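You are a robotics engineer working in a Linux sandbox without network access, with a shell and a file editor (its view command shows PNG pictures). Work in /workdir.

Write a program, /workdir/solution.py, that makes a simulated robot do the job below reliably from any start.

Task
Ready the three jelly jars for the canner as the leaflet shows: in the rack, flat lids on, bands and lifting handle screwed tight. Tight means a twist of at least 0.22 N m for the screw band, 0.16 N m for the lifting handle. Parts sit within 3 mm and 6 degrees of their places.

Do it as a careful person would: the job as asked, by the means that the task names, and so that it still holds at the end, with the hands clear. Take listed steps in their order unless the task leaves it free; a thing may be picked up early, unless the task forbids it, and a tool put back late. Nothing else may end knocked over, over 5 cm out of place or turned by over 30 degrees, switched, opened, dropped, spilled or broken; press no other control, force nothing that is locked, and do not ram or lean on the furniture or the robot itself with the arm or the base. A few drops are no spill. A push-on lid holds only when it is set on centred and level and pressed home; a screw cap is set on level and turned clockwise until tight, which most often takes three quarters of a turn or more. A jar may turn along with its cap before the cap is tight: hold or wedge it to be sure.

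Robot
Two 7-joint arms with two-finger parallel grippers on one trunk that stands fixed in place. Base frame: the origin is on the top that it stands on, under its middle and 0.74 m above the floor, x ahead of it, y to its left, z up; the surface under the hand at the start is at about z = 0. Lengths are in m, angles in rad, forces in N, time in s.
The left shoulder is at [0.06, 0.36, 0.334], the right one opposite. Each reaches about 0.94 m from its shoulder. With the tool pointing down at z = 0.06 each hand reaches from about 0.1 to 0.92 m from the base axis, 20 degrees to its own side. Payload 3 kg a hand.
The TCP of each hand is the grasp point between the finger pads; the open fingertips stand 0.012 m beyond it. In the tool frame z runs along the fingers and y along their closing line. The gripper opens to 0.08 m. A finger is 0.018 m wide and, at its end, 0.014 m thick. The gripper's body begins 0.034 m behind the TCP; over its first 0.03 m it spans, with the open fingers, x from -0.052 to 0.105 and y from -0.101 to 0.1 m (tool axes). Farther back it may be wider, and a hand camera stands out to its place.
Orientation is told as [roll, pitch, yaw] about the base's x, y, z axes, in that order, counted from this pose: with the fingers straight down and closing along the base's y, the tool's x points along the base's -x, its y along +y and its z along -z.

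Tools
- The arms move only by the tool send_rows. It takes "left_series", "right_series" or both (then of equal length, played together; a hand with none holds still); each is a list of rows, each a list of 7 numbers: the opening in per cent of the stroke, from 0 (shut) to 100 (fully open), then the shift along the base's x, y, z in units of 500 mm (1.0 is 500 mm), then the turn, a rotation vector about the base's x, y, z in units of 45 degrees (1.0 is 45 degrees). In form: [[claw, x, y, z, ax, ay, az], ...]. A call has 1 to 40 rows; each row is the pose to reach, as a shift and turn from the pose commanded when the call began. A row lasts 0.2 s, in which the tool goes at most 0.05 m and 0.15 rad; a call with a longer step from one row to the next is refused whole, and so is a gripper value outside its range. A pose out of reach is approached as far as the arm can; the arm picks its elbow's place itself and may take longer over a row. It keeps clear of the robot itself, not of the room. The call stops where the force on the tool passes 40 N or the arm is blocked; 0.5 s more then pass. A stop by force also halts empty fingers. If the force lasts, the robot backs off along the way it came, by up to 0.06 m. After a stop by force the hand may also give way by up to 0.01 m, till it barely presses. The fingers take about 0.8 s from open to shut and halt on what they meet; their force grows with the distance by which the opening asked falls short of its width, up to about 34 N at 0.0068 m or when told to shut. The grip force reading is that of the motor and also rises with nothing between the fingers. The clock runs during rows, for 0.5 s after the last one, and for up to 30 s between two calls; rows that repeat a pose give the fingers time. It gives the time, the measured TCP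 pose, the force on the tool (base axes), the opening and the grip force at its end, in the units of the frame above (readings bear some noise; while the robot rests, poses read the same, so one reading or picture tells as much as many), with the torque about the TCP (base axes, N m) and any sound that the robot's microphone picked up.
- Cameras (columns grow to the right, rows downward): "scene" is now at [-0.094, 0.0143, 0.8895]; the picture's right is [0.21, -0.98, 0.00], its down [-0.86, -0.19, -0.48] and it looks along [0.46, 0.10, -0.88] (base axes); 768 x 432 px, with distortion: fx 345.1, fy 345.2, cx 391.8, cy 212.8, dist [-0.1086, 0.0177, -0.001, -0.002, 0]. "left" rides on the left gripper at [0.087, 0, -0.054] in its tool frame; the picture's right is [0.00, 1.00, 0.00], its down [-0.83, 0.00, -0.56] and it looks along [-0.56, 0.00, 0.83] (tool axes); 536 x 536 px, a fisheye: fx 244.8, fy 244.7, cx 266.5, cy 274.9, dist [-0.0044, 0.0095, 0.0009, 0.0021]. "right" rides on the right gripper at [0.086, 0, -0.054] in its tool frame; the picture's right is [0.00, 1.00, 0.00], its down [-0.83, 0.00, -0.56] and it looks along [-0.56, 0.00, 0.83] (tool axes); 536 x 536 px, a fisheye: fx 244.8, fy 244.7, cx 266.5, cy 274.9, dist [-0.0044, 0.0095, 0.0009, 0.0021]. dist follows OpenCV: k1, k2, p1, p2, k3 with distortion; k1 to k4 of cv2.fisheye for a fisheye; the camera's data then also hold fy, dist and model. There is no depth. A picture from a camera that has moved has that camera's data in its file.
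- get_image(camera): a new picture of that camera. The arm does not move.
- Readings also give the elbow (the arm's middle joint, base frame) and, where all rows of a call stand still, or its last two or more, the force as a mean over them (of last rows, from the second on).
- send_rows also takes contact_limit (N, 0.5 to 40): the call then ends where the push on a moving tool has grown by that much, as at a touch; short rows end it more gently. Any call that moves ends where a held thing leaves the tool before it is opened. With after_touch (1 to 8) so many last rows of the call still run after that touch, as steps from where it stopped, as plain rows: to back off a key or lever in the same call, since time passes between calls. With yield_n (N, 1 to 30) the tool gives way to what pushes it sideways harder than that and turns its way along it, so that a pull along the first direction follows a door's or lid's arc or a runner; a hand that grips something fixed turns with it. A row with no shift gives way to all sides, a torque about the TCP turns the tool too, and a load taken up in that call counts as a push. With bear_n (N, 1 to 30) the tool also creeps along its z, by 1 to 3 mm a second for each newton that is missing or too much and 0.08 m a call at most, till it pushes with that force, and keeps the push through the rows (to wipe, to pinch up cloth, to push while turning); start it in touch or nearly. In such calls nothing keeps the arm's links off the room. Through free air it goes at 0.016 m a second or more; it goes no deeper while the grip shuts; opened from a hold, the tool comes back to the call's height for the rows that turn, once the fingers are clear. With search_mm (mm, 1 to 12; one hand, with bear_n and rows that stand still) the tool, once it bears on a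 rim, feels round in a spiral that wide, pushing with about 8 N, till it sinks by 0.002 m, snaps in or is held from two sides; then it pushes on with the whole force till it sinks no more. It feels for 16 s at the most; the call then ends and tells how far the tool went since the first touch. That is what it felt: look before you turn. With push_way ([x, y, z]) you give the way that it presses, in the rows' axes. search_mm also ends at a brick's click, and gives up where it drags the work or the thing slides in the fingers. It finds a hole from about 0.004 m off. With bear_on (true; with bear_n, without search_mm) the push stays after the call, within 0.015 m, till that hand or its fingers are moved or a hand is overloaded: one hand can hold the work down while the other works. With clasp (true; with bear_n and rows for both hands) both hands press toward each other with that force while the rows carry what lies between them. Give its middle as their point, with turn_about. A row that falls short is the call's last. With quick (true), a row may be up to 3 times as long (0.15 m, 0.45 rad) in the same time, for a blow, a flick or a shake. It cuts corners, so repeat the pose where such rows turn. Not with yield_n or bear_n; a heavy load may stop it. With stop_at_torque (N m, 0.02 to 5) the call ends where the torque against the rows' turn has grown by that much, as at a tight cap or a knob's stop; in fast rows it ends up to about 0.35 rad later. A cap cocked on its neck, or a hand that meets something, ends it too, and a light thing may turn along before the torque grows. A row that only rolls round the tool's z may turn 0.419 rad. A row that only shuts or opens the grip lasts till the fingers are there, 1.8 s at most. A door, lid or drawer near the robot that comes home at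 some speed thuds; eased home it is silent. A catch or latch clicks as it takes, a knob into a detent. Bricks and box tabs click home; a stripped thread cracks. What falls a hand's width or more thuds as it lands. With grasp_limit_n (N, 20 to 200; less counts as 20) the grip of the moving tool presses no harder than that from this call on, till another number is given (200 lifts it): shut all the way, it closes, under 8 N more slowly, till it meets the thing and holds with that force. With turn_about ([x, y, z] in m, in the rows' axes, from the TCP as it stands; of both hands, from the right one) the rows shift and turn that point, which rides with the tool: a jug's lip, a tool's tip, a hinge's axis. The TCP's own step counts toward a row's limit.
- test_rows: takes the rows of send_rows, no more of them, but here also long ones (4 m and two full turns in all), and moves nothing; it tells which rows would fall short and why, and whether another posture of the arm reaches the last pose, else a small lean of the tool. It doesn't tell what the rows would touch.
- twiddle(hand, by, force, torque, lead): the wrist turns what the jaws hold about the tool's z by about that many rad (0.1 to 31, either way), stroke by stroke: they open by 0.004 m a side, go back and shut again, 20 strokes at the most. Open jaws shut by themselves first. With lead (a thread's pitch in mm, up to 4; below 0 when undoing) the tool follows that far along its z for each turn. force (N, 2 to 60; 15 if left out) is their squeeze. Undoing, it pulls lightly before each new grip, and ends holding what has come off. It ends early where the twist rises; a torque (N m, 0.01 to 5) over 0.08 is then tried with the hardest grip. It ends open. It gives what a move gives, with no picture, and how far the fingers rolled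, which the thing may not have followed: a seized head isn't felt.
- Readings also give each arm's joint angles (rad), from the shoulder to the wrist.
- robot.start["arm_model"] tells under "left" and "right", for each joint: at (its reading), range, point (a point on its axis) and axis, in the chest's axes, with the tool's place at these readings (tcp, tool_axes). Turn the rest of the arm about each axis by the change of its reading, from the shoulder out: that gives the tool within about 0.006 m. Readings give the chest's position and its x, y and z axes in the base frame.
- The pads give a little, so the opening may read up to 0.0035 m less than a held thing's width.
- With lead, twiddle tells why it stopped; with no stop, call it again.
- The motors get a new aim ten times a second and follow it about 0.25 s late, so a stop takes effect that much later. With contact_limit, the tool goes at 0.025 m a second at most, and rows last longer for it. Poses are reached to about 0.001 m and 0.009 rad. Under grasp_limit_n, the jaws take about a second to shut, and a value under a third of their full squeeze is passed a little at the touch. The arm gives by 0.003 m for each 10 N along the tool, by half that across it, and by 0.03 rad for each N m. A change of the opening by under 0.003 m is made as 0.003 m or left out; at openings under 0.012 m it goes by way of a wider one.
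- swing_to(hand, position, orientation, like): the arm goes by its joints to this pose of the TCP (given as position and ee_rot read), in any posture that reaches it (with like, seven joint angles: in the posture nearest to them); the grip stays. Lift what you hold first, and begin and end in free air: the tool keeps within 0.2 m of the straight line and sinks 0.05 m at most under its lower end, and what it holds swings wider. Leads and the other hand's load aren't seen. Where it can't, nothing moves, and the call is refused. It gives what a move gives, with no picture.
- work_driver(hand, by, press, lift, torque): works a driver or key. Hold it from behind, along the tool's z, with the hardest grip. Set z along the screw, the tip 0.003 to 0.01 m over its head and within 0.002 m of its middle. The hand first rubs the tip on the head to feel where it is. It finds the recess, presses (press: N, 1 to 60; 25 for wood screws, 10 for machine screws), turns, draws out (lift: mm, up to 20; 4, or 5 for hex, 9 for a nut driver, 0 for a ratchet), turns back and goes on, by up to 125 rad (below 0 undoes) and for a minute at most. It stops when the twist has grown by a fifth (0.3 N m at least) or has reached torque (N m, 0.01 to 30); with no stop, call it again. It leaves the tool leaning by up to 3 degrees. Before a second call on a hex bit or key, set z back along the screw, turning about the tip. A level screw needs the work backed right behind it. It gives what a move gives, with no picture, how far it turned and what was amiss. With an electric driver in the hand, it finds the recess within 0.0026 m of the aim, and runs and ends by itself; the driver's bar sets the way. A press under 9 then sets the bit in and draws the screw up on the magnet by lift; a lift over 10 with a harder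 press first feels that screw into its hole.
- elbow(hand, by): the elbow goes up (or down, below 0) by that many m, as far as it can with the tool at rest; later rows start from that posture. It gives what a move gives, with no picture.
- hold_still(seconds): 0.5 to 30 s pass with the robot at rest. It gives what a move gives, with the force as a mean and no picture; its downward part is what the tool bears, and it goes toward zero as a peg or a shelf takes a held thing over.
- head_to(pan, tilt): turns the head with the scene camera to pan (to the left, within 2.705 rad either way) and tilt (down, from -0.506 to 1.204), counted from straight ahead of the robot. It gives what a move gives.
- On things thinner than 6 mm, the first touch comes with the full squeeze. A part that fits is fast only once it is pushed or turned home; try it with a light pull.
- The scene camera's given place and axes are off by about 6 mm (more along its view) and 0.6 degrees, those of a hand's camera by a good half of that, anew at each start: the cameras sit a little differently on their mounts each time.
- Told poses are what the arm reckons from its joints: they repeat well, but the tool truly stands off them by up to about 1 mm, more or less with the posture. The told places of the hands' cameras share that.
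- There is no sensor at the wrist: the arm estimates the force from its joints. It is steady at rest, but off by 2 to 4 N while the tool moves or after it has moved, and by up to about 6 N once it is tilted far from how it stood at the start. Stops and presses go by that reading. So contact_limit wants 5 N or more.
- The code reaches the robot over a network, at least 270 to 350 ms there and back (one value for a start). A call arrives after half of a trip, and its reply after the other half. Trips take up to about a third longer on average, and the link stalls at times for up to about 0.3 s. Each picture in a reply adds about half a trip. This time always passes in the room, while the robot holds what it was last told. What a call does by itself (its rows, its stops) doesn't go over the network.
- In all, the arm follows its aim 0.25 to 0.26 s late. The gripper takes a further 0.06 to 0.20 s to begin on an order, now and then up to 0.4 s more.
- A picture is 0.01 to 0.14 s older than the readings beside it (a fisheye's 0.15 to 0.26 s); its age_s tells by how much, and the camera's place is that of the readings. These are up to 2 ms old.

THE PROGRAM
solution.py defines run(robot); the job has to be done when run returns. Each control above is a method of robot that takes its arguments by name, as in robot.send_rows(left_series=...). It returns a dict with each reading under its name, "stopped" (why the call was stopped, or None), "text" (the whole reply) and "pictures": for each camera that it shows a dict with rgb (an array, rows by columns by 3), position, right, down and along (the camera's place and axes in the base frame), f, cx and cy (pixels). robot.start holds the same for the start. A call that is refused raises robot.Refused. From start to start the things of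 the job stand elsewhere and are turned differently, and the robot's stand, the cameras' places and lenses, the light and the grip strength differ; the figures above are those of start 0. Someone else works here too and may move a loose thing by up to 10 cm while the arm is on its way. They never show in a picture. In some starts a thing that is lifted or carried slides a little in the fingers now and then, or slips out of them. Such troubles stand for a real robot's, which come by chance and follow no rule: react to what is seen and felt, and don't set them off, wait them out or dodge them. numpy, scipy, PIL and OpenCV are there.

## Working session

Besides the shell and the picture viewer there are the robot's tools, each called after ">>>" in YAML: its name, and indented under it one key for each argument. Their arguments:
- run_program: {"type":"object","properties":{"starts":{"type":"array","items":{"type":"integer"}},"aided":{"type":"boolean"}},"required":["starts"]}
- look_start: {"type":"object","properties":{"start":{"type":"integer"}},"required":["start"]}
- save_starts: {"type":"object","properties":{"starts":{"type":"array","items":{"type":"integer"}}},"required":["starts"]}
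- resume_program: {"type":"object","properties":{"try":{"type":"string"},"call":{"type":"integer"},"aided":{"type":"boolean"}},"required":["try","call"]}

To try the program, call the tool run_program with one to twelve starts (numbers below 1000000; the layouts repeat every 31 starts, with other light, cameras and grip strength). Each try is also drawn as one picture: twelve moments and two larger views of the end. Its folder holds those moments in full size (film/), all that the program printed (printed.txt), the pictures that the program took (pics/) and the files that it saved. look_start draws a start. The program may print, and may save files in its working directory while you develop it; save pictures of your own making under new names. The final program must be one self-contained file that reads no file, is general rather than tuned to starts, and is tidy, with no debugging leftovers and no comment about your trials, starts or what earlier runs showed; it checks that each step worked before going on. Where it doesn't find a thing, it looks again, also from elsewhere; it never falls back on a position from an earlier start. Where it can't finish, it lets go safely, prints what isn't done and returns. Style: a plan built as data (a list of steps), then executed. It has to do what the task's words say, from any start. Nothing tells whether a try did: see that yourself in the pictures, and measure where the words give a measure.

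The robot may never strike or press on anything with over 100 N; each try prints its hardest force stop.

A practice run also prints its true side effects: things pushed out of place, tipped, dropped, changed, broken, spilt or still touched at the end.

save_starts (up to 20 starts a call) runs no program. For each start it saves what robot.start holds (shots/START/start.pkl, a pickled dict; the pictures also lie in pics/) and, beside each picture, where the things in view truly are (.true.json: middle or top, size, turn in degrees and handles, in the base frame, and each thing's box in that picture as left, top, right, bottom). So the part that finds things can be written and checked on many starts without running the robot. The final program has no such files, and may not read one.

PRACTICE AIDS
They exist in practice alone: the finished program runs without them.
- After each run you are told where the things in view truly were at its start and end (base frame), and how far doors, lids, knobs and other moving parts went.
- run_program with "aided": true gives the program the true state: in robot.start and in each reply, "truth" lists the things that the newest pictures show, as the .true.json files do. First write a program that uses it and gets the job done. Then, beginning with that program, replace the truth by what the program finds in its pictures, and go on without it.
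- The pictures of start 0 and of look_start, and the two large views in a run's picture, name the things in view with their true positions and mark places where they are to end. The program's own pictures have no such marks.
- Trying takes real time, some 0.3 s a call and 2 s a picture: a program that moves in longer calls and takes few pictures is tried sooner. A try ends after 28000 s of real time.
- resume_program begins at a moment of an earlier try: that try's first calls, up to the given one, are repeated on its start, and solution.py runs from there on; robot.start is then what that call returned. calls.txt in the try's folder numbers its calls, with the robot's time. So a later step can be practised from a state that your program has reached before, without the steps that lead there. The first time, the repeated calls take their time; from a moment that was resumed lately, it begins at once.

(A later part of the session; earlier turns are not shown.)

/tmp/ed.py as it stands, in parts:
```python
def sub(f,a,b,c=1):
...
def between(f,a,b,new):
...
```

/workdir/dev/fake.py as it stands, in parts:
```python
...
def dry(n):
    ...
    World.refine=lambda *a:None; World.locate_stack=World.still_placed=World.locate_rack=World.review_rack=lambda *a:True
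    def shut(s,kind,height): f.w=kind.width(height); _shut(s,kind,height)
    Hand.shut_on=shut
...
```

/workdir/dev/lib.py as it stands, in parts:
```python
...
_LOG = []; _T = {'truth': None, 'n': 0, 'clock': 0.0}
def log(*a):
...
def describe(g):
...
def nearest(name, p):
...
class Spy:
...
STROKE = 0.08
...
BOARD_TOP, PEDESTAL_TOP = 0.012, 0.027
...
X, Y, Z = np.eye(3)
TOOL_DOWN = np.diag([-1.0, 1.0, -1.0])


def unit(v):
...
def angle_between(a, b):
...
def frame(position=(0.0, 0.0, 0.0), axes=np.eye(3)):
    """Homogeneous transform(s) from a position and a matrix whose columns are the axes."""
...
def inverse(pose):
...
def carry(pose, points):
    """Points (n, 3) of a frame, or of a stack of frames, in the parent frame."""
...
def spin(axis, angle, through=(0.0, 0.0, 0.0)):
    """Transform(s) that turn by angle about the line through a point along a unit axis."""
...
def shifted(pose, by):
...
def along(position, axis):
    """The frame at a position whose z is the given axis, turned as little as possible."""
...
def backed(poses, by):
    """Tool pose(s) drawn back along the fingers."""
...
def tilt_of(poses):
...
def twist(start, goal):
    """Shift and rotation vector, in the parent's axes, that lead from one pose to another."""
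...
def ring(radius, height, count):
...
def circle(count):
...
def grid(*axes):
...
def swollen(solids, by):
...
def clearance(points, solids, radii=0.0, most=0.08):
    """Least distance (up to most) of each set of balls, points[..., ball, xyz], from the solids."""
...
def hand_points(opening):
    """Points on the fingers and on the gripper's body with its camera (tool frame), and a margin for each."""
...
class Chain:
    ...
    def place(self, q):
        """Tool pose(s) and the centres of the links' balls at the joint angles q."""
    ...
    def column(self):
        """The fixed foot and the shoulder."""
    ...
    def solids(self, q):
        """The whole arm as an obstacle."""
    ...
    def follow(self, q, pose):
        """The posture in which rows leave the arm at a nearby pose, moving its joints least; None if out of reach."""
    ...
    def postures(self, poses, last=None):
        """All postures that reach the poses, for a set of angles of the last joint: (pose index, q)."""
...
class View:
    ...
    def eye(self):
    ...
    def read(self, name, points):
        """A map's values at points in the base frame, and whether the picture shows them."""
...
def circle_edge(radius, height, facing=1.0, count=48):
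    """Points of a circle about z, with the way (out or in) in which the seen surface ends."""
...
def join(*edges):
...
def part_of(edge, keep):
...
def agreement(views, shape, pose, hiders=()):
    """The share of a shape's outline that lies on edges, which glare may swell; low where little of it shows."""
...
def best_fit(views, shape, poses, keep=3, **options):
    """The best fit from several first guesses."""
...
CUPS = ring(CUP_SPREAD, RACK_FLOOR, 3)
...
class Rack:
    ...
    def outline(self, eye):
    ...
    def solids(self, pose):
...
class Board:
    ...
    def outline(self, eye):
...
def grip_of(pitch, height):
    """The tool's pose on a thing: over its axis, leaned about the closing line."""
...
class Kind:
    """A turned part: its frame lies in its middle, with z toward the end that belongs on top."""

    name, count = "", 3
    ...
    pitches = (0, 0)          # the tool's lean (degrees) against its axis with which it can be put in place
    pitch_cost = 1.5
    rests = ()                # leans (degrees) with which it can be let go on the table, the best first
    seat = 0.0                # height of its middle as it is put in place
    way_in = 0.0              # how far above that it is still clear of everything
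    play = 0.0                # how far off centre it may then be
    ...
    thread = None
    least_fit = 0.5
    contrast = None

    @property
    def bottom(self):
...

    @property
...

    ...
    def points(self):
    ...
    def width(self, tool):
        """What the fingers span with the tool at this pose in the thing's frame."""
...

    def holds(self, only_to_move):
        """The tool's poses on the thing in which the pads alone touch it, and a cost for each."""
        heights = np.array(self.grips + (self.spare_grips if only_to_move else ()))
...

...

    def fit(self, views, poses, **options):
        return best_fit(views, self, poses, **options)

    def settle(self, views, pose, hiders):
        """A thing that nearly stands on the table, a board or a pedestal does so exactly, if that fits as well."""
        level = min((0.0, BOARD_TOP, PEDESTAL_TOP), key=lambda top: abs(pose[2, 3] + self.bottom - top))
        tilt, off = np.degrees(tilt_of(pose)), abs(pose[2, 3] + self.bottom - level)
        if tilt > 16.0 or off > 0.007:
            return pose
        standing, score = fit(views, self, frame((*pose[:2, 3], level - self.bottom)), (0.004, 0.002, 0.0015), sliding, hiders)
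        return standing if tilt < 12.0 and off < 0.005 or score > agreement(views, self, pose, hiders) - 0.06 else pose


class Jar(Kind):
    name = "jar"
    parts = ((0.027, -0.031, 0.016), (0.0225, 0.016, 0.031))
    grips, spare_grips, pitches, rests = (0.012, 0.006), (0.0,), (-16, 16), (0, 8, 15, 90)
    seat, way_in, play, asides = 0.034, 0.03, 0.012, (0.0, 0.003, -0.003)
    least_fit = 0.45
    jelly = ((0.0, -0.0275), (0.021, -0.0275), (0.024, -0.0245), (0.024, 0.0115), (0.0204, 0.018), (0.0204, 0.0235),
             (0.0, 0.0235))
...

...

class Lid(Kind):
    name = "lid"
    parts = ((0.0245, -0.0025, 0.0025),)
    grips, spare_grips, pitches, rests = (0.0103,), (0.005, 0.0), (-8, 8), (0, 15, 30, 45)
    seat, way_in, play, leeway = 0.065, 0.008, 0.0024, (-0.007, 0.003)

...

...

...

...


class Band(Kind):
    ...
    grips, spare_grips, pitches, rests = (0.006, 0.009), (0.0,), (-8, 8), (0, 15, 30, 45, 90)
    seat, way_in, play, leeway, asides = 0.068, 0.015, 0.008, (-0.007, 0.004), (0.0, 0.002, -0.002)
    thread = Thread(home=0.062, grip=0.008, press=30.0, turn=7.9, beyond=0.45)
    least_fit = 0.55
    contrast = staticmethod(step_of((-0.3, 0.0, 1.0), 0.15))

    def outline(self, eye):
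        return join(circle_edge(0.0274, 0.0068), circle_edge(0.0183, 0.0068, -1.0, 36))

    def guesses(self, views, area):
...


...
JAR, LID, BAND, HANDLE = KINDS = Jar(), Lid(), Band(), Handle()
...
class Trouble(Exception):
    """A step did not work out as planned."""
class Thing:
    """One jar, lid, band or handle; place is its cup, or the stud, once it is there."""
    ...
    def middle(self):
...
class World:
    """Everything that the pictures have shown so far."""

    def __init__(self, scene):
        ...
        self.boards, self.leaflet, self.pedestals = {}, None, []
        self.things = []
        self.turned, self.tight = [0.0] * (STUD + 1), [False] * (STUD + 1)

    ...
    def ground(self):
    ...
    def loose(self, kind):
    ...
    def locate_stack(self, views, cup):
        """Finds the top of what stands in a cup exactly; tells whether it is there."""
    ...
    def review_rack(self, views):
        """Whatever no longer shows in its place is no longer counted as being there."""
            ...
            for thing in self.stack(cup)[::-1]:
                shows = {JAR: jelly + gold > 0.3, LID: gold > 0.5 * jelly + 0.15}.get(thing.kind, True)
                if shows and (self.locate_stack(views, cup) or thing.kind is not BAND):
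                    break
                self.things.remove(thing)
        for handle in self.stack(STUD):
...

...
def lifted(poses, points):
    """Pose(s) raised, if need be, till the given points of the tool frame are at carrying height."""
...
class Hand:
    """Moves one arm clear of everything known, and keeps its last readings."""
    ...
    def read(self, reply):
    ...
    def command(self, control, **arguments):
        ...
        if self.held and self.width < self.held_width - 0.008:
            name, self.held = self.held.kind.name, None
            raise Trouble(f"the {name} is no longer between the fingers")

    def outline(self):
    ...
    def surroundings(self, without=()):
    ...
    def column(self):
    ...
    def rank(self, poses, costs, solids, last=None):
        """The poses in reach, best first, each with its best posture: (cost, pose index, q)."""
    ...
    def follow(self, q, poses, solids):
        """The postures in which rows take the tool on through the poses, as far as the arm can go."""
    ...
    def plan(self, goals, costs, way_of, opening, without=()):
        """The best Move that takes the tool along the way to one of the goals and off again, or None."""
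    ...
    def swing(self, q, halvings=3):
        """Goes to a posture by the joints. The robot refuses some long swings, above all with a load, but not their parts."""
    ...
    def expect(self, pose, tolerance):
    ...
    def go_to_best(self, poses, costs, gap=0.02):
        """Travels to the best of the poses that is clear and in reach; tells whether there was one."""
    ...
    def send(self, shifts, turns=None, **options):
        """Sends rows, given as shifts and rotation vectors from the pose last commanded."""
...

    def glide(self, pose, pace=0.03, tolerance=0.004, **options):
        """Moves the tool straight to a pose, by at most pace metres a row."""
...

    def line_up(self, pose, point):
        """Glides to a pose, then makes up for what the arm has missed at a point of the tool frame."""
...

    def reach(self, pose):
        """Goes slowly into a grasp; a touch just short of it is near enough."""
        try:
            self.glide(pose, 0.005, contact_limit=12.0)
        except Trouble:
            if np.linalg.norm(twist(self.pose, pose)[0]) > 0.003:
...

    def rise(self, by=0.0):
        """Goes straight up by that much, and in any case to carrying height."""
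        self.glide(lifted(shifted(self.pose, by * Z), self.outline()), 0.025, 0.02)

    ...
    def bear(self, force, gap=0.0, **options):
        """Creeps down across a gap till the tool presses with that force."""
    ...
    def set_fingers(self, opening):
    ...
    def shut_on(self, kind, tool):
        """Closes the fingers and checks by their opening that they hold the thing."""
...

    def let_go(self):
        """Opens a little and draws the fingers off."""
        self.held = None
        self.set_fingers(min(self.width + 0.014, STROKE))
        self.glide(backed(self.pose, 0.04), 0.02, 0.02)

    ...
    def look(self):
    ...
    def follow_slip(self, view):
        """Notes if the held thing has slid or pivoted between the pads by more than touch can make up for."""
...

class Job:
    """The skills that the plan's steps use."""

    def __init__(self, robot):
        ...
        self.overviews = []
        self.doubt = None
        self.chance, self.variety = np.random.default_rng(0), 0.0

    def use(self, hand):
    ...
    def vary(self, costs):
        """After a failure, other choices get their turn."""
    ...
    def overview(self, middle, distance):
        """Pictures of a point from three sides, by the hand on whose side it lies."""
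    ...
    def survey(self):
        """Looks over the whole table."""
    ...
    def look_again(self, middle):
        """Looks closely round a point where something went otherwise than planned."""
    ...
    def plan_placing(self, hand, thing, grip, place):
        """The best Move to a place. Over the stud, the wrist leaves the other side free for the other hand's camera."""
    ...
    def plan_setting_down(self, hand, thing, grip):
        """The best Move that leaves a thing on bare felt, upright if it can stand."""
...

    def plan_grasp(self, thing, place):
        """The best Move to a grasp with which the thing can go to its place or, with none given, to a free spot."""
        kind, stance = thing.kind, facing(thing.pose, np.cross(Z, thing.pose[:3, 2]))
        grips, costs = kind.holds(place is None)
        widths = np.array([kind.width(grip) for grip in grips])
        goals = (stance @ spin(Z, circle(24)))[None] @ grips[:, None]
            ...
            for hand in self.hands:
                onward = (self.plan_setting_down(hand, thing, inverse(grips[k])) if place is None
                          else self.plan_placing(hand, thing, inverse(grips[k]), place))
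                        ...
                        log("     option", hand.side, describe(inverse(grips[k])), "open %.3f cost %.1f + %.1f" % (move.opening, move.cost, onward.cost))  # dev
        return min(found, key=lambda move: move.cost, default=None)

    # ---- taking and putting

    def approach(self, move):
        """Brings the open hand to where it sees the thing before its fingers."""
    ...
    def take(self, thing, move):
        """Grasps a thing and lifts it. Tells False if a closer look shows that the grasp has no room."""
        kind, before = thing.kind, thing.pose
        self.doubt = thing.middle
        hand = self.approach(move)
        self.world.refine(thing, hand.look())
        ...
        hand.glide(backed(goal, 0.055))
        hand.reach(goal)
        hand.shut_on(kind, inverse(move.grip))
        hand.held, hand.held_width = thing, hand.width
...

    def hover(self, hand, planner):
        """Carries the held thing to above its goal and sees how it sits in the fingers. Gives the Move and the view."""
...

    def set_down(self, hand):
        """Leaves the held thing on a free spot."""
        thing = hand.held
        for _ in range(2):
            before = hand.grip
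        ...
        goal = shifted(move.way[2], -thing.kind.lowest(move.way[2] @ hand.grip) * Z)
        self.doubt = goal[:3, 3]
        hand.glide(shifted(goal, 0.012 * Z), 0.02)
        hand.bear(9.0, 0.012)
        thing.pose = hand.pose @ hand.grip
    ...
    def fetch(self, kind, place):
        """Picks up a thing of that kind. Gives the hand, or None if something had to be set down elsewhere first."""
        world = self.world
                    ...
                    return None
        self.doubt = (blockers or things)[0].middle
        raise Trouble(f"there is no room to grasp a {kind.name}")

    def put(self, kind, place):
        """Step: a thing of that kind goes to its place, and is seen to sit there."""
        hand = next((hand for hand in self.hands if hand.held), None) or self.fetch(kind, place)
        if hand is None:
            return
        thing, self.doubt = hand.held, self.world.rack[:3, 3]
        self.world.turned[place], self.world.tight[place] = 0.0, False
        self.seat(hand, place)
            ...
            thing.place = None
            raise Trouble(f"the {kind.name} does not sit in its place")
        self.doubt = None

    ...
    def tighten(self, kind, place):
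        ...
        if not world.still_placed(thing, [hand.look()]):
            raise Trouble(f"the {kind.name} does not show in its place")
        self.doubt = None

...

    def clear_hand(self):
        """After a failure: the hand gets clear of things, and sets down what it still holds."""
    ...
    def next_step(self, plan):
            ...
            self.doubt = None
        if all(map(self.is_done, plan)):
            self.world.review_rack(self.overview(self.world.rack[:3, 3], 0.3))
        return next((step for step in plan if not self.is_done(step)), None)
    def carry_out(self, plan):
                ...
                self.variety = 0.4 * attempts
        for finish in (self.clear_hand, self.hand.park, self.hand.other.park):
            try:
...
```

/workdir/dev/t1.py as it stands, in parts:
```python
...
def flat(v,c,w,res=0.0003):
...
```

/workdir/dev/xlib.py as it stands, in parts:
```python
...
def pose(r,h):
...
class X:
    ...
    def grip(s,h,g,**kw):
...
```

```bash
cd /workdir; cat dev/src/30_camera.py | sed -n 1,140p; cat dev/x_peck.py | head -40; sed -n 140,150p runs/031_start70/calls.txt | cut -c1-120
```

```text
# --------------------------------------------------------------------------- cameras

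def camera_pose(picture):
    axes = np.transpose([picture["right"], picture["down"], picture["along"]])
    return frame(picture["position"], Rotation.from_matrix(axes).as_matrix())


def sample(image, pixels):
    """Values of an image between its pixels."""
    flat = np.asarray(pixels, np.float32).reshape(-1, 2)
    padded = np.pad(flat, ((0, -len(flat) % 512 or 512), (0, 0))).reshape(-1, 512, 2)
    values = cv2.remap(image, padded, None, cv2.INTER_LINEAR, borderMode=cv2.BORDER_REPLICATE)
    return values.reshape(-1, *image.shape[2:])[:len(flat)].reshape(*np.shape(pixels)[:-1], *image.shape[2:])


def blur(image, sigma):
    return cv2.GaussianBlur(np.asarray(image, np.float32), (0, 0), sigma)


def ramp(value, low, high):
    return np.clip((value - low) / (high - low), 0.0, 1.0)


def chroma_of(rgb):
    light = np.log(blur(rgb, 0.8) + 6.0)
    return light[..., (0, 2)] - light[..., 1:2]


class View:
    """A picture with its lens and pose, its colours sorted by material, and what the gripper hides."""

    def __init__(self, picture, pose=None, tool=None, opening=STROKE, felt=None):
        self.pose = camera_pose(picture) if pose is None else pose
        self.tool = tool
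        self.focal = np.array([picture["f"], picture["fy"]])
        self.middle = np.array([picture["cx"], picture["cy"]])
        self.dist, self.fisheye = np.asarray(picture["dist"], float), picture["model"] == "fisheye"
        self.rgb = blur(picture["rgb"], 0.7)
        self.free = self.free_mask(opening)
        self.felt = self.felt_colour() if felt is None else felt
        self.rgb *= np.exp(np.insert(FELT_CHROMA - self.felt, 1, 0.0)).astype(np.float32)

    @property
    def eye(self):
        return self.pose[:3, 3]

    def project(self, points):
        """Pixels of points in the base frame; those behind the lens fall outside the picture."""
        local, k = (points - self.eye) @ self.pose[:3, :3], self.dist
        if self.fisheye:
            off = np.hypot(local[..., 0], local[..., 1]) + 1e-12
            angle = np.arctan2(off, local[..., 2])
            bent = angle * np.polyval([*k[::-1], 1.0], angle ** 2)
            return local[..., :2] * (bent / off)[..., None] * self.focal + self.middle
        x, y = np.moveaxis(local[..., :2] / np.maximum(local[..., 2:], 1e-6), -1, 0)
        r2 = x * x + y * y
        gain = np.polyval([k[4], k[1], k[0], 1.0], r2)
        flat = np.stack([x * gain + 2 * k[2] * x * y + k[3] * (r2 + 2 * x * x),
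                         y * gain + k[2] * (r2 + 2 * y * y) + 2 * k[3] * x * y], -1)
        return np.clip(flat, -9.0, 9.0) * self.focal + self.middle

    def free_mask(self, opening):
        """One where the picture shows the room, zero at its rim and on the gripper."""
        free = np.zeros(self.rgb.shape[:2], np.uint8)
        if self.fisheye:
            cv2.circle(free, tuple(np.round(self.middle).astype(int).tolist()), len(free) // 2 - 10, 1, -1)
        else:
            free[:] = 1
        if self.tool is not None:
            parts = [grid((-0.032, 0.033), (y, y + 0.025), (-0.1, -0.033)) for y in np.arange(-0.15, 0.15, 0.025)]
            for side in (-1.0, 1.0):
                inner = opening / 2.0 - 0.001
                parts += [grid((-0.01, 0.01), side * (inner + np.array([0.0, 0.017])), (-0.012, 0.013)),
                          grid((-0.012, 0.012), side * (inner + np.array([0.004, 0.028])), (-0.034, -0.008))]
            for part in parts:
                cv2.fillConvexPoly(free, cv2.convexHull(self.project(carry(self.tool, part)).astype(np.int32)), 0)
        return cv2.erode(free, np.ones((7, 7), np.uint8), borderValue=0).astype(np.float32)

    def felt_colour(self):
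        """Red and blue against green on the table's felt, the greenest thing in view."""
        pixels = self.project(grid(np.linspace(0.15, 0.55, 30), np.linspace(-0.5, 0.5, 70), (0.0,)))
        table = sample(chroma_of(self.rgb), pixels)[sample(self.free, pixels) > 0.5]
        return np.median(table[table[:, 0] < np.percentile(table[:, 0], 20) + 0.08], 0)

    @cached_property
    def maps(self):
        """For each material a map from 0 to 1, and the logarithm of the brightness."""
        red, blue = np.moveaxis(chroma_of(self.rgb) - np.float32(FELT_CHROMA), -1, 0)
        felt = 1.0 - ramp(red, 0.07, 0.17)
        jelly = ramp(red, 0.42, 0.7) * ramp(red + blue, 0.45, 0.7)
        gold = np.maximum(ramp(-blue, 0.35, 0.6) * ramp(-red - blue, -0.1, 0.15),
                          ramp(self.rgb[..., 1], 190.0, 220.0) * ramp(-red - blue, -0.15, 0.0))
        grey = ramp(red + blue, 0.1, 0.25) * ramp(blue - 0.25 * red, -0.16, -0.04) * (1.0 - ramp(red, 0.4, 0.55))
        wood = ramp(red, 0.15, 0.3) * ramp(0.25 * red - blue, 0.1, 0.22) * (1.0 - np.maximum(jelly, gold))
        plain = np.maximum(grey, 1.0 - np.max([felt, jelly, gold, wood], 0))
        light = np.log(blur(self.rgb[..., 1], 0.8) + 6.0)
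        usual = np.average(light, weights=felt * self.free + 1e-6)
        dark = grey * (1.0 - ramp(light - usual, 0.3, 0.7))
        return {"felt": felt, "jelly": jelly, "gold": gold, "grey": grey, "wood": wood, "plain": plain, "dark": dark,
                "light": light}

    def cover(self, points):
        """Leaves out the part of the picture that a thing with these points takes up."""
        cv2.fillConvexPoly(self.free, cv2.convexHull(self.project(points).astype(np.int32)), 0.0)

    def read(self, name, points):
        """A map's values at points in the base frame, and whether the picture shows them."""
        pixels = self.project(points)
        return sample(self.maps[name], pixels), sample(self.free, pixels)


def seen(views, name, points):
    """A map's mean over the views that show each point; zero where none does."""
    values, shown = np.swapaxes([view.read(name, points) for view in views], 0, 1)
    return (values * shown).sum(0) / np.maximum(shown.sum(0), 0.5)


def sheet(low, high, height, step):
    """A level grid of points, as an image whose rows go along x and whose columns go along y."""
    xs, ys = np.arange(low[0], high[0], step), np.arange(low[1], high[1], step)
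    return grid(xs, ys, (height,)).reshape(len(xs), len(ys), 3)


def ring_mean(image, inner, outer, step):
    """Around each point of a sheet, the mean between two radii."""
    span = np.arange(-int(outer / step), int(outer / step) + 1) * step
    radius = np.hypot(span[:, None], span)
    kernel = ((radius >= inner) & (radius <= outer)).astype(np.float32)
    return cv2.filter2D(np.asarray(image, np.float32), -1, kernel / kernel.sum(), borderType=cv2.BORDER_CONSTANT)


def peaks(score, points, count, apart, least=-np.inf):
    """The points with the highest scores, no two of them close together."""
    score, points, found = score.ravel().copy(), points.reshape(-1, 3), []
    while len(found) < count and score.max(initial=-np.inf) > least:
        found.append(points[np.argmax(score)])
        score[np.linalg.norm(points - found[-1], axis=1) < apart] = -np.inf
    return found



_seat = Job.seat
def seat2(self, hand, place):
    kind = hand.held.kind
    if kind is HANDLE:
        goal = self.aim(hand, place); tip = carry(hand.grip, [kind.bottom * Z])[0]
        for peck in np.vstack([np.zeros(3), ring(0.0015, 0, 4), ring(0.0025, 0, 4), ring(0.0035, 0, 4)]):
            hand.line_up(shifted(goal, kind.way_in * Z + peck), tip)
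            a = (carry(hand.pose, [tip]) - carry(goal, [tip]))[0]
            high = hand.sink(goal[2, 3])
            b = (carry(hand.pose, [tip]) - carry(goal, [tip]))[0]
            log("PECK", np.round(peck[:2] * 1000, 1), "before", np.round(a * 1000, 1), "after", np.round(b * 1000, 1), "push", hand.push)
            hand.glide(shifted(hand.pose, (kind.way_in - high) * Z), 0.015, 0.01)
        hand.rise(0.04)
    _seat(self, hand, place)
Job.seat = seat2
PLAN = [s for s in PLAN if s.kind in (JAR, HANDLE) and s.action is Job.put]
MOST_SECONDS = 700.0
140 321.8 s swing_to
141 322.1 s get_image
142 323.6 s send_rows
143 326.9 s send_rows
144 328.6 s send_rows
145 330.2 s send_rows
146 332.4 s swing_to
147 334.2 s send_rows
148 335.4 s send_rows
149 338.9 s swing_to
150 341.3 s swing_to
```

```bash
cd /workdir; cp -r dev/src dev/src_031; cat > /tmp/e2.py <<'EOF'
exec(open('/tmp/ed.py').read())
# ---- geometry
sub('10_geometry.py','''TOOL_DOWN = np.diag([-1.0, 1.0, -1.0])
''','''TOOL_DOWN = np.diag([-1.0, 1.0, -1.0])
FLIP = np.diag([1.0, -1.0, -1.0, 1.0])
''')
# ---- hand
sub('50_hand.py','''            name, self.held = self.held.kind.name, None
''','''            name, self.held = self.held.kind.name, None
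            self.world.doubts.append(self.pose[:3, 3])
''')
between('50_hand.py','''    def glide(self, pose''','''    def line_up(''','''    def head_for(self, pose, pace, **options):
        """Moves the tool straight toward a pose, by at most pace metres a row."""
        shift, turn = twist(self.pose, pose)
        count = min(int(max(np.linalg.norm(shift) / pace, np.linalg.norm(turn) / 0.12)) + 1, 39)
        shares = np.append(np.arange(1, count + 1) / count, 1.0)[:, None]
        self.send(shares * shift, shares * turn, **options)

    def glide(self, pose, pace=0.03, tolerance=0.004):
        self.head_for(pose, pace)
        self.expect(pose, tolerance)

    def withdraw(self, pose):
        """Goes a short way through free air: straight, unless that would take the elbow too near the walls."""
        def gap(q):
            return clearance(self.chain.place(q)[1], self.world.room(), self.chain.radii)

        q = self.chain.follow(self.q, pose)
        if q is not None and gap(q) < min(gap(self.q), 0.0):
            others = self.chain.postures(pose[None], self.q[6] + np.linspace(-1.0, 1.0, 41))[1]
            far = np.where(gap(others) > 0.0, np.linalg.norm(others - self.q, axis=1), np.inf)
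            log("ELBOW", gap(self.q), gap(q), far.min(initial=np.inf))  # dev
            if far.min(initial=np.inf) < 1.0:
                self.swing(others[np.argmin(far)])
                return
        self.glide(pose, 0.025, 0.02)

''')
between('50_hand.py','''        try:
            self.glide(pose, 0.005, contact_limit=12.0)''','''    def rise(''','''        self.head_for(pose, 0.005, contact_limit=12.0)
        if self.stopped and np.linalg.norm(twist(self.pose, pose)[0]) < 0.003:
            self.glide(backed(self.pose, 0.002))
        else:
            self.expect(pose, 0.004)

''')
sub('50_hand.py','''        self.glide(lifted(shifted(self.pose, by * Z), self.outline()), 0.025, 0.02)''','''        self.withdraw(lifted(shifted(self.pose, by * Z), self.outline()))''')
sub('50_hand.py','''        self.glide(backed(self.pose, 0.04), 0.02, 0.02)''','''        self.withdraw(backed(self.pose, 0.04))''')
between('50_hand.py','''    def let_go(self):''','''        """Opens a little''','''    def grasp(self, thing, goal, grip):
        """Goes in to the goal and takes hold of a thing. For one that lies very flat, the fingertips feel for the ground."""
        self.reach(goal)
        if clearance(carry(goal, self.outline()), self.world.ground()) < 0.0012:
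            self.bear(7.0)
        self.shut_on(thing.kind, inverse(grip))
        self.held, self.held_width = thing, self.width
        self.grip = shifted(grip, (inverse(self.pose) @ goal)[:3, 3] * (1.0, 0.0, 1.0))

    def let_go(self):
''')
# ---- world
sub('40_world.py','''        self.things = []
''','''        self.things, self.doubts = [], []
''')
sub('40_world.py','''    """Everything that the pictures have shown so far."""''','''    """Everything that the pictures have shown so far; doubts are the spots where things may have changed since."""''')
sub('40_world.py','''                shows = {JAR: jelly + gold > 0.3, LID: gold > 0.5 * jelly + 0.15}.get(thing.kind, True)
                if shows and (self.locate_stack(views, cup) or thing.kind is not BAND):
                    break
''','''                lidded = gold > 0.5 * jelly + 0.15
                shows = {JAR: jelly + gold > 0.3, LID: lidded}.get(thing.kind, True)
                if shows and (thing.kind is JAR and lidded or self.locate_stack(views, cup) or thing.kind is not BAND):
                    break
''')
# ---- things
sub('36_things.py','0.065, 0.008, 0.0024, (-0.007, 0.003)','0.065, 0.008, 0.004, (-0.007, 0.003)')
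# ---- job
sub('60_job.py','''        self.doubt = None
        self.chance''','''        self.chance''')
sub('60_job.py','''        grips, costs = kind.holds(place is None)
        widths''','''        over = place is None and thing.upside_down
        grips, costs = kind.holds(place is None and not over)
        grips = FLIP @ grips if over else grips
        widths''')
between('60_job.py','''                onward = (self.plan_setting_down''','''        return min(found''','''                grip = inverse(grips[k])
                onward = 0.0 if over else self.onward_cost(hand, thing, grip, place)
                for room, extra in ((0.02, 0.0), (0.011, 1.5)) if np.isfinite(onward) else ():
                    move = hand.plan(goals[k], costs[k] + extra, way_to_grasp, widths[k] + room, [thing])
                    if move:
                        found.append(move._replace(cost=move.cost + onward, grip=grip))
                        log("     option", hand.side, describe(grip), "open %.3f cost %.1f + %.1f" % (move.opening, move.cost, onward))  # dev
''')
sub('60_job.py','''    def plan_grasp(self, thing, place):''','''    def onward_cost(self, hand, thing, grip, place):
        move = self.plan_setting_down(hand, thing, grip) if place is None else self.plan_placing(hand, thing, grip, place)
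        return move.cost if move else np.inf

    def plan_grasp(self, thing, place):''')
sub('60_job.py','''    # ---- taking and putting
''','''    def plan_drag(self, thing):
        """The best Move that draws a flat thing into the open under the shut fingertips, or None."""
        kind, shifts, moves = thing.kind, ring(0.065, 0.0, 24), []
        path = shifted(thing.pose, np.linspace(0.0, shifts, 9) + 0.004 * Z)
        room = clearance(carry(path, kind.points()), self.world.solids([thing])[1:] + self.hand.column() + self.hand.other.column())
        costs = np.where(room.min(0) > min(room[0, 0], 0.0) - 0.002, self.vary(-100.0 * room.mean(0)), np.inf)
        leans = np.radians(np.arange(-40.0, 41.0, 10.0))
        tips = spin(Z, circle(24))[:, None] @ grip_of(leans, 0.0) @ frame(np.outer(np.sign(leans), 0.009 * X) - 0.012 * Z)
        for k in np.argsort(costs)[:min(np.isfinite(costs).sum(), 5)]:
            goals = shifted(tips, thing.middle + kind.touch * unit(shifts[k]) - kind.bottom * Z).reshape(-1, 4, 4)
            moves += [hand.plan(goals, costs[k] + np.tile(2.0 * np.abs(leans), 24), way_to_drag(shifts[k]), 0.0, [thing])
                      for hand in self.hands]
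        return min(filter(None, moves), key=lambda move: move.cost, default=None)

    # ---- taking and putting
''')
sub('60_job.py','''class Job:''','''def way_to_drag(shift):
    """The tool's way down onto a thing, along with it and up again."""
    return lambda goals: [lifted(shifted(goals, 0.05 * Z), hand_points(0.0)[0]), shifted(goals, 0.02 * Z), goals,
                          shifted(goals, shift / 2.0), shifted(goals, shift), shifted(goals, shift + 0.06 * Z)]


class Job:''')
sub('60_job.py','''        self.doubt = thing.middle
        hand = self.approach(move)''','''        self.world.doubts = [thing.middle]
        hand = self.approach(move)''')
between('60_job.py','''        hand.reach(goal)
        hand.shut_on(kind, inverse(move.grip))''','''    def hover(''','''        hand.grasp(thing, goal, move.grip)
        self.world.things.remove(thing)
        hand.rise(0.03)
        self.world.doubts = []
        return True

    def drag(self, thing):
        """Draws a flat thing out of a spot where it cannot be grasped; tells whether there was a way."""
        move = self.plan_drag(thing) if thing.kind.touch else None
        if move:
            shift = twist(move.way[2], move.way[4])[0]
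            self.world.doubts = [thing.middle + shift]
            hand = self.approach(move)
            hand.bear(9.0, 0.025)
            hand.send(np.linspace(0.0, shift, 16)[1:], bear_n=9.0, push_way=[0.0, 0.0, -1.0])
            thing.pose = shifted(thing.pose, shift)
            hand.rise(0.03)
        return move is not None

    def hand_over(self, hand):
        """Has the other hand take an upside-down thing by its top. Gives that hand."""
        thing, taker = hand.held, hand.other
        grips = spin(Z, np.radians([-90.0, 90.0])) @ grip_of(0.0, thing.kind.handed)
        across = spin(Z, np.radians([-25.0, 0.0, 25.0])) @ spin(X, np.sign(hand.chain.shoulder[1]) * np.pi / 2.0)
        spots = frame(grid((0.34, 0.42), (-0.08, 0.0, 0.08), (0.2, 0.27)))
        meetings = (spots[:, None, None] @ across[:, None] @ spin(Z, circle(8))).reshape(-1, 4, 4)
        costs = np.full((len(meetings), 2), np.inf)
        for cost, k, _ in taker.rank(backed(meetings[:, None] @ grips, 0.06).reshape(-1, 4, 4), np.zeros(costs.size),
                                     self.world.solids()):
            costs.flat[k] = cost
        costs = self.vary(costs.min(1) + 10.0 * meetings[:, 2, 3])
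        if not hand.go_to_best(meetings[np.isfinite(costs)] @ inverse(hand.grip), costs[np.isfinite(costs)]):
            raise Trouble(f"there is no room to turn the {thing.kind.name} over")
        hand.follow_slip(hand.look())
        goals = hand.pose @ hand.grip @ grips
        taker.set_fingers(thing.kind.width(grips[0]) + 0.02)
        if not taker.go_to_best(backed(goals, 0.09), np.zeros(2)):
            raise Trouble(f"the {taker.side} arm has no clear way")
        k = np.argmax(goals[:, :3, 1] @ taker.pose[:3, 1])
        taker.line_up(backed(goals[k], 0.03), np.zeros(3))
        taker.grasp(thing, goals[k], inverse(grips[k]))
        hand.let_go()
        hand.glide(backed(hand.pose, 0.05))
        return self.use(taker)

''')
sub('60_job.py','''        self.doubt = goal[:3, 3]
        hand.glide(shifted(goal, 0.012 * Z), 0.02)
''','''        self.world.doubts.append((goal @ hand.grip)[:3, 3])
        hand.head_for(shifted(goal, 0.012 * Z), 0.005, contact_limit=12.0)
''')
sub('60_job.py','''        """Leaves the held thing on a free spot."""
        thing = hand.held
''','''        """Leaves the held thing on a free spot, the right way up."""
        thing = hand.held
        if hand.grip[2, 2] > 0.75:
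            hand = self.hand_over(hand)
''')
sub('60_job.py','''        self.doubt = (blockers or things)[0].middle
        raise Trouble(f"there is no room to grasp a {kind.name}")''','''        if not any(map(self.drag, blockers or things)):
            world.doubts = [(blockers or things)[0].middle]
            raise Trouble(f"there is no room to grasp a {kind.name}")
        return None''')
sub('60_job.py','''Gives the hand, or None if something had to be set down elsewhere first."""''','''Gives the hand, or None if something had to be moved first."""''')
sub('60_job.py','''        hand = next((hand for hand in self.hands if hand.held), None) or self.fetch(kind, place)
        if hand is None:
            return
        thing, self.doubt = hand.held, self.world.rack[:3, 3]
''','''        hand = self.fetch(kind, place)
        if hand is None:
            return
        thing, self.world.doubts = hand.held, [self.world.rack[:3, 3]]
''')
sub('60_job.py','''does not sit in its place")
        self.doubt = None''','''does not sit in its place")
        self.world.doubts = []''')
sub('60_job.py','''        self.doubt = thing.middle
        moves''','''        world.doubts = [thing.middle]
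        moves''')
sub('60_job.py','''does not show in its place")
        self.doubt = None''','''does not show in its place")
        world.doubts = []''')
between('60_job.py','''    def clear_hand(self):''','''        if all(map(self.is_done, plan)):''','''    def clear_hands(self):
        """After a failure: an empty hand gets clear of things, and one that still holds something sets it down."""
        for hand in self.hands:
            if not hand.held and not hand.parked:
                if hand.opening == 0.0 and hand.width > 0.008:
                    hand.set_fingers(min(hand.width + 0.014, STROKE))
                if clearance(carry(hand.pose, hand.outline()), hand.surroundings()) < 0.02:
                    hand.withdraw(backed(hand.pose, 0.04))
                hand.rise(0.01)
        for hand in self.hands:
            if hand.held:
                self.use(hand).rise(0.01)
                self.set_down(hand)

    def next_step(self, plan):
        """The first step that is not done, after looking at whatever is in doubt; None if all is seen to be done."""
        world = self.world
        if world.leaflet is None:
            self.survey()
        if world.doubts or any(hand.held for hand in self.hands):
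            self.clear_hands()
        while world.doubts:
            spot = world.doubts[0]
            world.doubts = [other for other in world.doubts if np.linalg.norm((other - spot)[:2]) > 0.1]
            self.look_again(spot)
''')
sub('60_job.py','''            self.world.review_rack(self.overview(self.world.rack[:3, 3], 0.3))''','''            world.review_rack(self.overview(world.rack[:3, 3], 0.3))''')
sub('60_job.py','(self.clear_hand, self.hand.park','(self.clear_hands, self.hand.park')
sub('40_world.py','''        return self.pose[:3, 3]


class World''','''        return self.pose[:3, 3]

    @property
    def upside_down(self):
        return tilt_of(self.pose) > 2.3


class World''')
sub('36_things.py','''    pitch_cost = 1.5
''','''    pitch_cost = 1.5
    handed = 0.012            # the height of the grasp point when it is taken over from the other hand
    touch = None              # how far from its middle a fingertip presses to drag it, if it is flat
''')
sub('36_things.py','''    seat, way_in, play, leeway = 0.065''','''    handed, touch = 0.007, 0.008
    seat, way_in, play, leeway = 0.065''')
sub('36_things.py','''    seat, way_in, play, leeway, asides = 0.068''','''    handed, touch = 0.006, 0.018
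    seat, way_in, play, leeway, asides = 0.068''')
between('36_things.py','''    def fit(self, views, poses, **options):
        return best_fit(views, self, poses, **options)''','''class Jar(Kind)''','''    def fit(self, views, poses, **options):
        """The best pose and its score; both ways round are tried."""
        found = best_fit(views, self, poses, **options)
        flipped = best_fit(views, self, [found[0] @ spin(X, np.pi, pivot * Z) for pivot in self.pivots], **options)
        log("     jar ways", self.name, found[1], tilt_of(found[0]), flipped[1], tilt_of(flipped[0]))  # dev
        return max(found, flipped, key=lambda f: f[1] + 0.08 * f[0][2, 2])

    def settle(self, views, pose, hiders):
        """A thing that nearly stands on the table, a board or a pedestal does so exactly, if that fits as well."""
        level = min((0.0, BOARD_TOP, PEDESTAL_TOP), key=lambda top: abs(pose[2, 3] + self.bottom - top))
        standing = along((*pose[:2, 3], level - self.bottom), np.copysign(1.0, pose[2, 2]) * Z)
        tilt, off = np.degrees(angle_between(pose[:3, 2], standing[:3, 2])), abs(pose[2, 3] - standing[2, 3])
        if tilt > 16.0 or off > 0.007:
            return pose
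        standing, score = fit(views, self, standing, (0.004, 0.002, 0.0015), sliding, hiders)
        return standing if tilt < 12.0 and off < 0.005 or score > agreement(views, self, pose, hiders) - 0.06 else pose


''')
between('36_things.py','''
    def fit(self, views, poses, **options):
        """The jelly narrows''','''

class Lid(Kind)''','')
sub('36_things.py','''    least_fit = 0.45
    jelly''','''    least_fit, pivots = 0.45, (-0.002,)
    jelly''')
sub('36_things.py','''    least_fit = 0.5
''','''    least_fit = 0.5
    pivots = (0.0,)           # heights about which it may be turned over and still look much the same
''')
sub('36_things.py','''    least_fit = 0.55
''','''    least_fit, pivots = 0.55, (0.0, 0.0068, -0.0068)
''')
sub('36_things.py','''        return join(circle_edge(0.0274, 0.0068), circle_edge(0.0183, 0.0068, -1.0, 36))
''','''        """The flange's two edges or, from below, the skirt's end and as much of the flange's hole as shows."""
        hole = circle_edge(0.0183, 0.0068, -1.0, 36)
        if eye[2] > 0.0:
            return join(circle_edge(0.0274, 0.0068), hole)
        at_end = hole[0] + (eye - hole[0]) * 0.014 / (0.0068 - eye[2])
        return join(circle_edge(0.0274, -0.0068), part_of(hole, np.hypot(*at_end[:, :2].T) < 0.025))
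''')
sub('36_things.py','''    def holds(self, only_to_move):
        """Where the hand has to lean over a lid''','''    def fit(self, views, poses, **options):
        return best_fit(views, self, poses, **options)

    def holds(self, only_to_move):
        """Where the hand has to lean over a lid''')
EOF
python3 /tmp/e2.py; grep -n "doubt\b" dev/src/*.py; python3 dev/build.py dev/lib.py; python3 -c "
import sys; sys.path.insert(0,'dev'); import lib"
```

```text
dev/src/60_job.py:523:        """The first step that is not done, after looking at whatever is in doubt; None if all is seen to be done."""
```

```bash
cd /workdir; cat > /tmp/e3.py <<'EOF'
exec(open('/tmp/ed.py').read())
sub('60_job.py','''        if hand.grip[2, 2] > 0.75:
''','''        if thing.upside_down and hand.grip[2, 2] > 0.0:
''')
EOF
python3 /tmp/e3.py; cat > dev/x_flip.py <<'EOF'


def run(robot):
    robot = Spy(robot)
    job = Job(robot); world = job.world
    for hand in job.hands:
        hand.rise(max(0.37 - hand.pose[2, 3], 0.0)); hand.rest = hand.q
    job.survey()
    _refine = World.refine
    for kind in (LID, BAND):
        try:
            thing = min(world.loose(kind), key=lambda t: tilt_of(t.pose) + abs(t.middle[0] - 0.37))
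            log("STEP flip", kind.name)
            move = job.plan_grasp(thing, None); assert job.take(thing, move)
            hand = move.hand; hand.grip = hand.grip @ FLIP; thing.pose = thing.pose @ FLIP
            job.set_down(hand)
            spot = thing.middle.copy()
            log("STEP look", kind.name)
            job.overview(spot * (1, 1, 0), 0.4)
            job.look_again(spot)
            t = nearest(kind.name, spot); log("TRUE", t['centre'], t['tilt']); print(kind.name, "after first turn", t['centre'], t['tilt'])
            world.things = [x for x in world.things if not (x.kind is kind and np.linalg.norm(x.middle - t['centre']) < 0.03)]
            thing = Thing(kind, along((*t['centre'][:2], -kind.bottom), -Z if t['tilt'] > 90 else Z), [], 1.0); world.things.append(thing)
            World.refine = lambda *a: None
            log("STEP back", kind.name)
            move = job.plan_grasp(thing, None); assert job.take(thing, move)
            World.refine = _refine
            job.set_down(move.hand)
            job.look_again(thing.middle.copy())
            t = nearest(kind.name, thing.middle); log("TRUE", t['centre'], t['tilt']); print(kind.name, "after second turn", t['centre'], t['tilt'])
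        except Exception as trouble:
            World.refine = _refine
            print("TROUBLE", kind.name, trouble); log("TROUBLE", __import__("traceback").format_exc())
            for hand in job.hands:
                if hand.held: hand.held = None; hand.set_fingers(STROKE)
            job.clear_hands()
EOF
cat > /tmp/dryflip.py <<'EOF'
import sys; sys.path.insert(0,'/workdir/dev')
import fake, lib as S, numpy as np, time
from lib import *
def co(job,plan):
    for hand in job.hands: hand.rise(max(0.37 - hand.pose[2, 3], 0.0)); hand.rest = hand.q
    job.survey(); w=job.world
    for kind in (LID,BAND):
        t0=time.time()
        thing=w.loose(kind)[0]; move=job.plan_grasp(thing,None); job.take(thing,move); h=move.hand; h.grip=h.grip@FLIP; thing.pose=thing.pose@FLIP
        job.set_down(h); print(kind.name,h.side,thing.middle.round(3),round(time.time()-t0,1))
        thing.pose=along((*thing.middle[:2],-kind.bottom),-Z); move=job.plan_grasp(thing,None); job.take(thing,move); job.set_down(move.hand); print(' back',move.hand.side,S.describe(move.grip),thing.middle.round(3),round(time.time()-t0,1))
    for k,j in enumerate(w.loose(JAR)): j.pose=frame((*carry(w.rack,CUPS)[k,:2],0.034)); j.place=k
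    for a in (60,180,300):
        t0=time.time(); lid=w.loose(LID)[0]; lid.pose=along(carry(w.rack,[[0.06*np.cos(np.radians(a)),0.06*np.sin(np.radians(a)),0.0025]])[0],-Z)
        m=job.plan_drag(lid); print('drag',a,lid.middle.round(3),m and (m.hand.side,round(m.cost,1),twist(m.way[2],m.way[4])[0].round(3),round(180-np.degrees(tilt_of(m.way[2])))),round(time.time()-t0,1))
    return []
Job.carry_out=co
import os; os.chdir('/tmp')
for n in map(int,sys.argv[1:]):
    S._LOG[:]=[open(f'/tmp/dry{n}.txt','w',buffering=1)]; fake.dry(n)
EOF
sed -i 's/    def shut(s,kind,height): f.w=kind.width(height)/    def shut(s,kind,height): f.w=kind.width(height)/' dev/fake.py
python3 dev/build.py dev/lib.py; export OMP_NUM_THREADS=1 OPENBLAS_NUM_THREADS=1; (timeout 250 python3 /tmp/dryflip.py 6 > /tmp/o1.txt 2>&1 &) ; timeout 250 python3 /tmp/dryflip.py 12 2>&1 | tail -20; sleep 5; tail -20 /tmp/o1.txt
```

```text
lid left [ 0.335 -0.6    0.002] 15.4
 back right (-0.0 -0.0 10.3 p180.0 r0.0) [0.51  0.31  0.002] 35.8
Traceback (most recent call last):
  File "/tmp/dryflip.py", line 20, in <module>
    S._LOG[:]=[open(f'/tmp/dry{n}.txt','w',buffering=1)]; fake.dry(n)
                                                          ~~~~~~~~^^^
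  File "/workdir/dev/fake.py", line 75, in dry
    un=job.carry_out(plan)
  File "/tmp/dryflip.py", line 10, in co
    job.set_down(h); print(kind.name,h.side,thing.middle.round(3),round(time.time()-t0,1))
    ~~~~~~~~~~~~^^^
  File "/workdir/dev/lib.py", line 2030, in set_down
    hand = self.hand_over(hand)
  File "/workdir/dev/lib.py", line 2008, in hand_over
    raise Trouble(f"the {taker.side} arm has no clear way")
lib.Trouble: the left arm has no clear way
/workdir/dev/lib.py:1591: UserWarning: Gimbal lock detected. Setting third angle to zero since it is not possible to uniquely determine all angles.
  return any(self.travel(q) for _, _, q in self.rank(poses[clear], costs[clear], solids)[:5])
/workdir/dev/lib.py:1435: UserWarning: Gimbal lock detected. Setting third angle to zero since it is not possible to uniquely determine all angles.
  self.read(control(**arguments))
lid left [0.44  0.085 0.002] 7.1
 back right (-0.0 -0.0 10.3 p180.0 r0.0) [0.44  0.085 0.002] 9.7
band left [0.265 0.085 0.007] 13.8
 back right (-0.0 -0.0 9.0 p180.0 r0.0) [0.475 0.645 0.007] 24.0
drag 60 [0.382 0.242 0.002] ('left', np.float64(6.2), array([0.033, 0.056, 0.   ]), 40) 0.7
drag 180 [0.292 0.19  0.002] ('right', np.float64(5.0), array([-0.065,  0.   ,  0.   ]), 10) 1.5
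drag 300 [0.382 0.138 0.002] ('right', np.float64(5.1), array([ 0.   , -0.065,  0.   ]), 10) 1.7
```

```bash
cd /workdir; grep -v option /tmp/dry12.txt | tail -12 | cut -c1-220; cat > /tmp/dbg.py <<'EOF'
import sys; sys.path.insert(0,'/workdir/dev')
import fake, lib as S, numpy as np, time
from lib import *
_g=Hand.go_to_best
def g(s,poses,costs,gap=0.02):
    if len(poses)==2:
        solids=s.surroundings(); print('clear',clearance(carry(poses, s.outline()), swollen(solids, gap) + s.column()))
        print([(round(c,1),k,q.round(2)) for c,k,q in s.rank(poses,costs,solids)], s.other.q.round(2), s.other.pose[:3,3])
    return _g(s,poses,costs,gap)
Hand.go_to_best=g
exec(open('/tmp/dryflip.py').read())
EOF
OMP_NUM_THREADS=1 timeout 250 python3 /tmp/dbg.py 12 2>&1 | grep -v "^  " | tail -12 | cut -c1-300
```

```text
route right [ 0.2879 -0.4331  0.0983] [-0.44  0.18  0.36  2.65  2.73 -0.44 -0.49] 1 free top 0.34
  #0 r 155.3 [0.5398072442749517, -0.5233900565450917, 0.24110732054534156] [0.6516047502417248, -0.20224619728569015, -1.1189089310185272] F [0.0, 0.0, 0.0] Tz 0.0 w 0.076 0.1 q [-0.48, -0.09, 0.19, 2.54, 1.37, 0.32, -0
  #0 r 158.9 [0.28787717558737164, -0.4331364909397688, 0.09832662686112048] [-1.4285185436779813e-06, -0.13962492503074553, -2.3561942861199023] F [0.0, 0.0, 0.0] Tz 0.0 w 0.076 0.1 q [-0.44, 0.18, 0.36, 2.65, 2.73, -0.
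  #0 r 160.2 [0.28641256068337867, -0.4345875662482388, 0.08346475460596152] [-1.4281354068224061e-06, -0.13962492592223397, -2.3561942914353113] F [0.0, 0.0, 0.0] Tz 0.0 w 0.076 0.1 q [-0.4, 0.23, 0.33, 2.66, 2.67, -0.4
  #0 r 163.5 [0.281, -0.44000001800030053, 0.028999999999982] [-1.4281354066003615e-06, -0.13962492592223374, -2.356194291435312] F [0.0, 0.0, 0.0] Tz 0.0 w 0.076 0.1 q [-0.16, 0.39, 0.12, 2.66, 2.47, -0.24, -0.17] 
  #0 r 164.8 [0.281, -0.44000001800030053, 0.028999999999982] [-1.4281354068224061e-06, -0.13962492592223374, -2.3561942914353113] F [0.0, 0.0, 0.0] Tz 0.0 w 0.056 0.1 q [-0.16, 0.39, 0.12, 2.66, 2.47, -0.24, -0.17] 
  #0 r 166.5 [0.281, -0.44000001800030053, 0.10150005409271633] [-1.4281354068224061e-06, -0.13962492592223374, -2.356194291435311] F [0.0, 0.0, 0.0] Tz 0.0 w 0.056 0.1 q [-0.53, 0.16, 0.42, 2.67, 2.72, -0.44, -0.51] 
route right [ 0.4162 -0.0082  0.2   ] [-0.75  0.54  1.2   2.63  2.21  1.    1.49] 3 held top 0.20
  #0 r 169.4 [0.4498108401964365, -0.23938338856808716, 0.14052953627357545] [0.1005708540510355, 0.6584426843206725, -2.438509065459017] F [0.0, 0.0, 0.0] Tz 0.0 w 0.056 0.1 q [-0.55, -0.01, 0.91, 2.65, 2.53, 0.2, 0.34]
  #0 r 172.0 [0.46248643521695854, -0.09383391619884152, 0.1602814699640217] [-0.955784059994583, 0.7004133742614376, 3.065017829275523] F [0.0, 0.0, 0.0] Tz 0.0 w 0.056 0.1 q [-0.69, 0.2, 1.12, 2.61, 2.33, 0.67, 0.97] 
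  #0 r 174.6 [0.4161713770601899, -0.008223178518017127, 0.20000260275165332] [-1.5707963268024345, -1.3992362823955773e-11, 2.8448866807465123] F [0.0, 0.0, 0.0] Tz 0.0 w 0.056 0.1 q [-0.75, 0.54, 1.2, 2.63, 2.21, 1.0, 
  #0 l 175.9 [0.44001451781851825, 0.24000607523620507, 0.3400045451394489] [1.0132672478846416e-11, 4.305444889496357e-13, -1.5707963267948166] F [0.0, 0.0, 0.0] Tz 0.0 w 0.076 0.0 q [-0.1, -0.5, 0.37, 2.52, 0.19, 1.1, 
clear [0.0162 0.0331]
[(np.float64(2.4), np.int64(1), array([ 0.22,  0.28, -0.26,  2.27,  1.21,  1.88, -0.26])), (np.float64(3.1), np.int64(0), array([-1.14,  0.61,  1.17,  2.32,  0.87,  1.42, -3.18]))] [-0.79 -0.52  1.59  2.6   2.68  1.21  1.49] [ 0.4157 -0.0707  0.27  ]
lid left [ 0.335 -0.6    0.002] 15.0
clear [0.0269 0.0269]
[(np.float64(5.3), np.int64(1), array([ 0.96,  0.29, -0.57,  2.57,  2.01,  1.58,  1.14])), (np.float64(5.7), np.int64(0), array([ 0.87,  0.28, -0.48,  2.57,  2.  ,  1.55, -2.01]))] [-0.08  0.22  0.26  2.63  1.72  1.47 -0.49] [ 0.42   -0.0903  0.2   ]
 back right (-0.0 -0.0 10.3 p180.0 r0.0) [0.51  0.31  0.002] 33.7
clear [-0.0033 -0.0033]
[(np.float64(3.3), np.int64(1), array([ 0.5 ,  0.48, -0.36,  2.22,  1.4 ,  1.83, -2.71])), (np.float64(4.2), np.int64(0), array([ 1.2 ,  0.91, -1.14,  2.22,  1.78,  2.36,  0.44]))] [-0.75  0.54  1.2   2.63  2.21  1.    1.49] [ 0.4162 -0.0082  0.2   ]
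Traceback (most recent call last):
lib.Trouble: the left arm has no clear way
```

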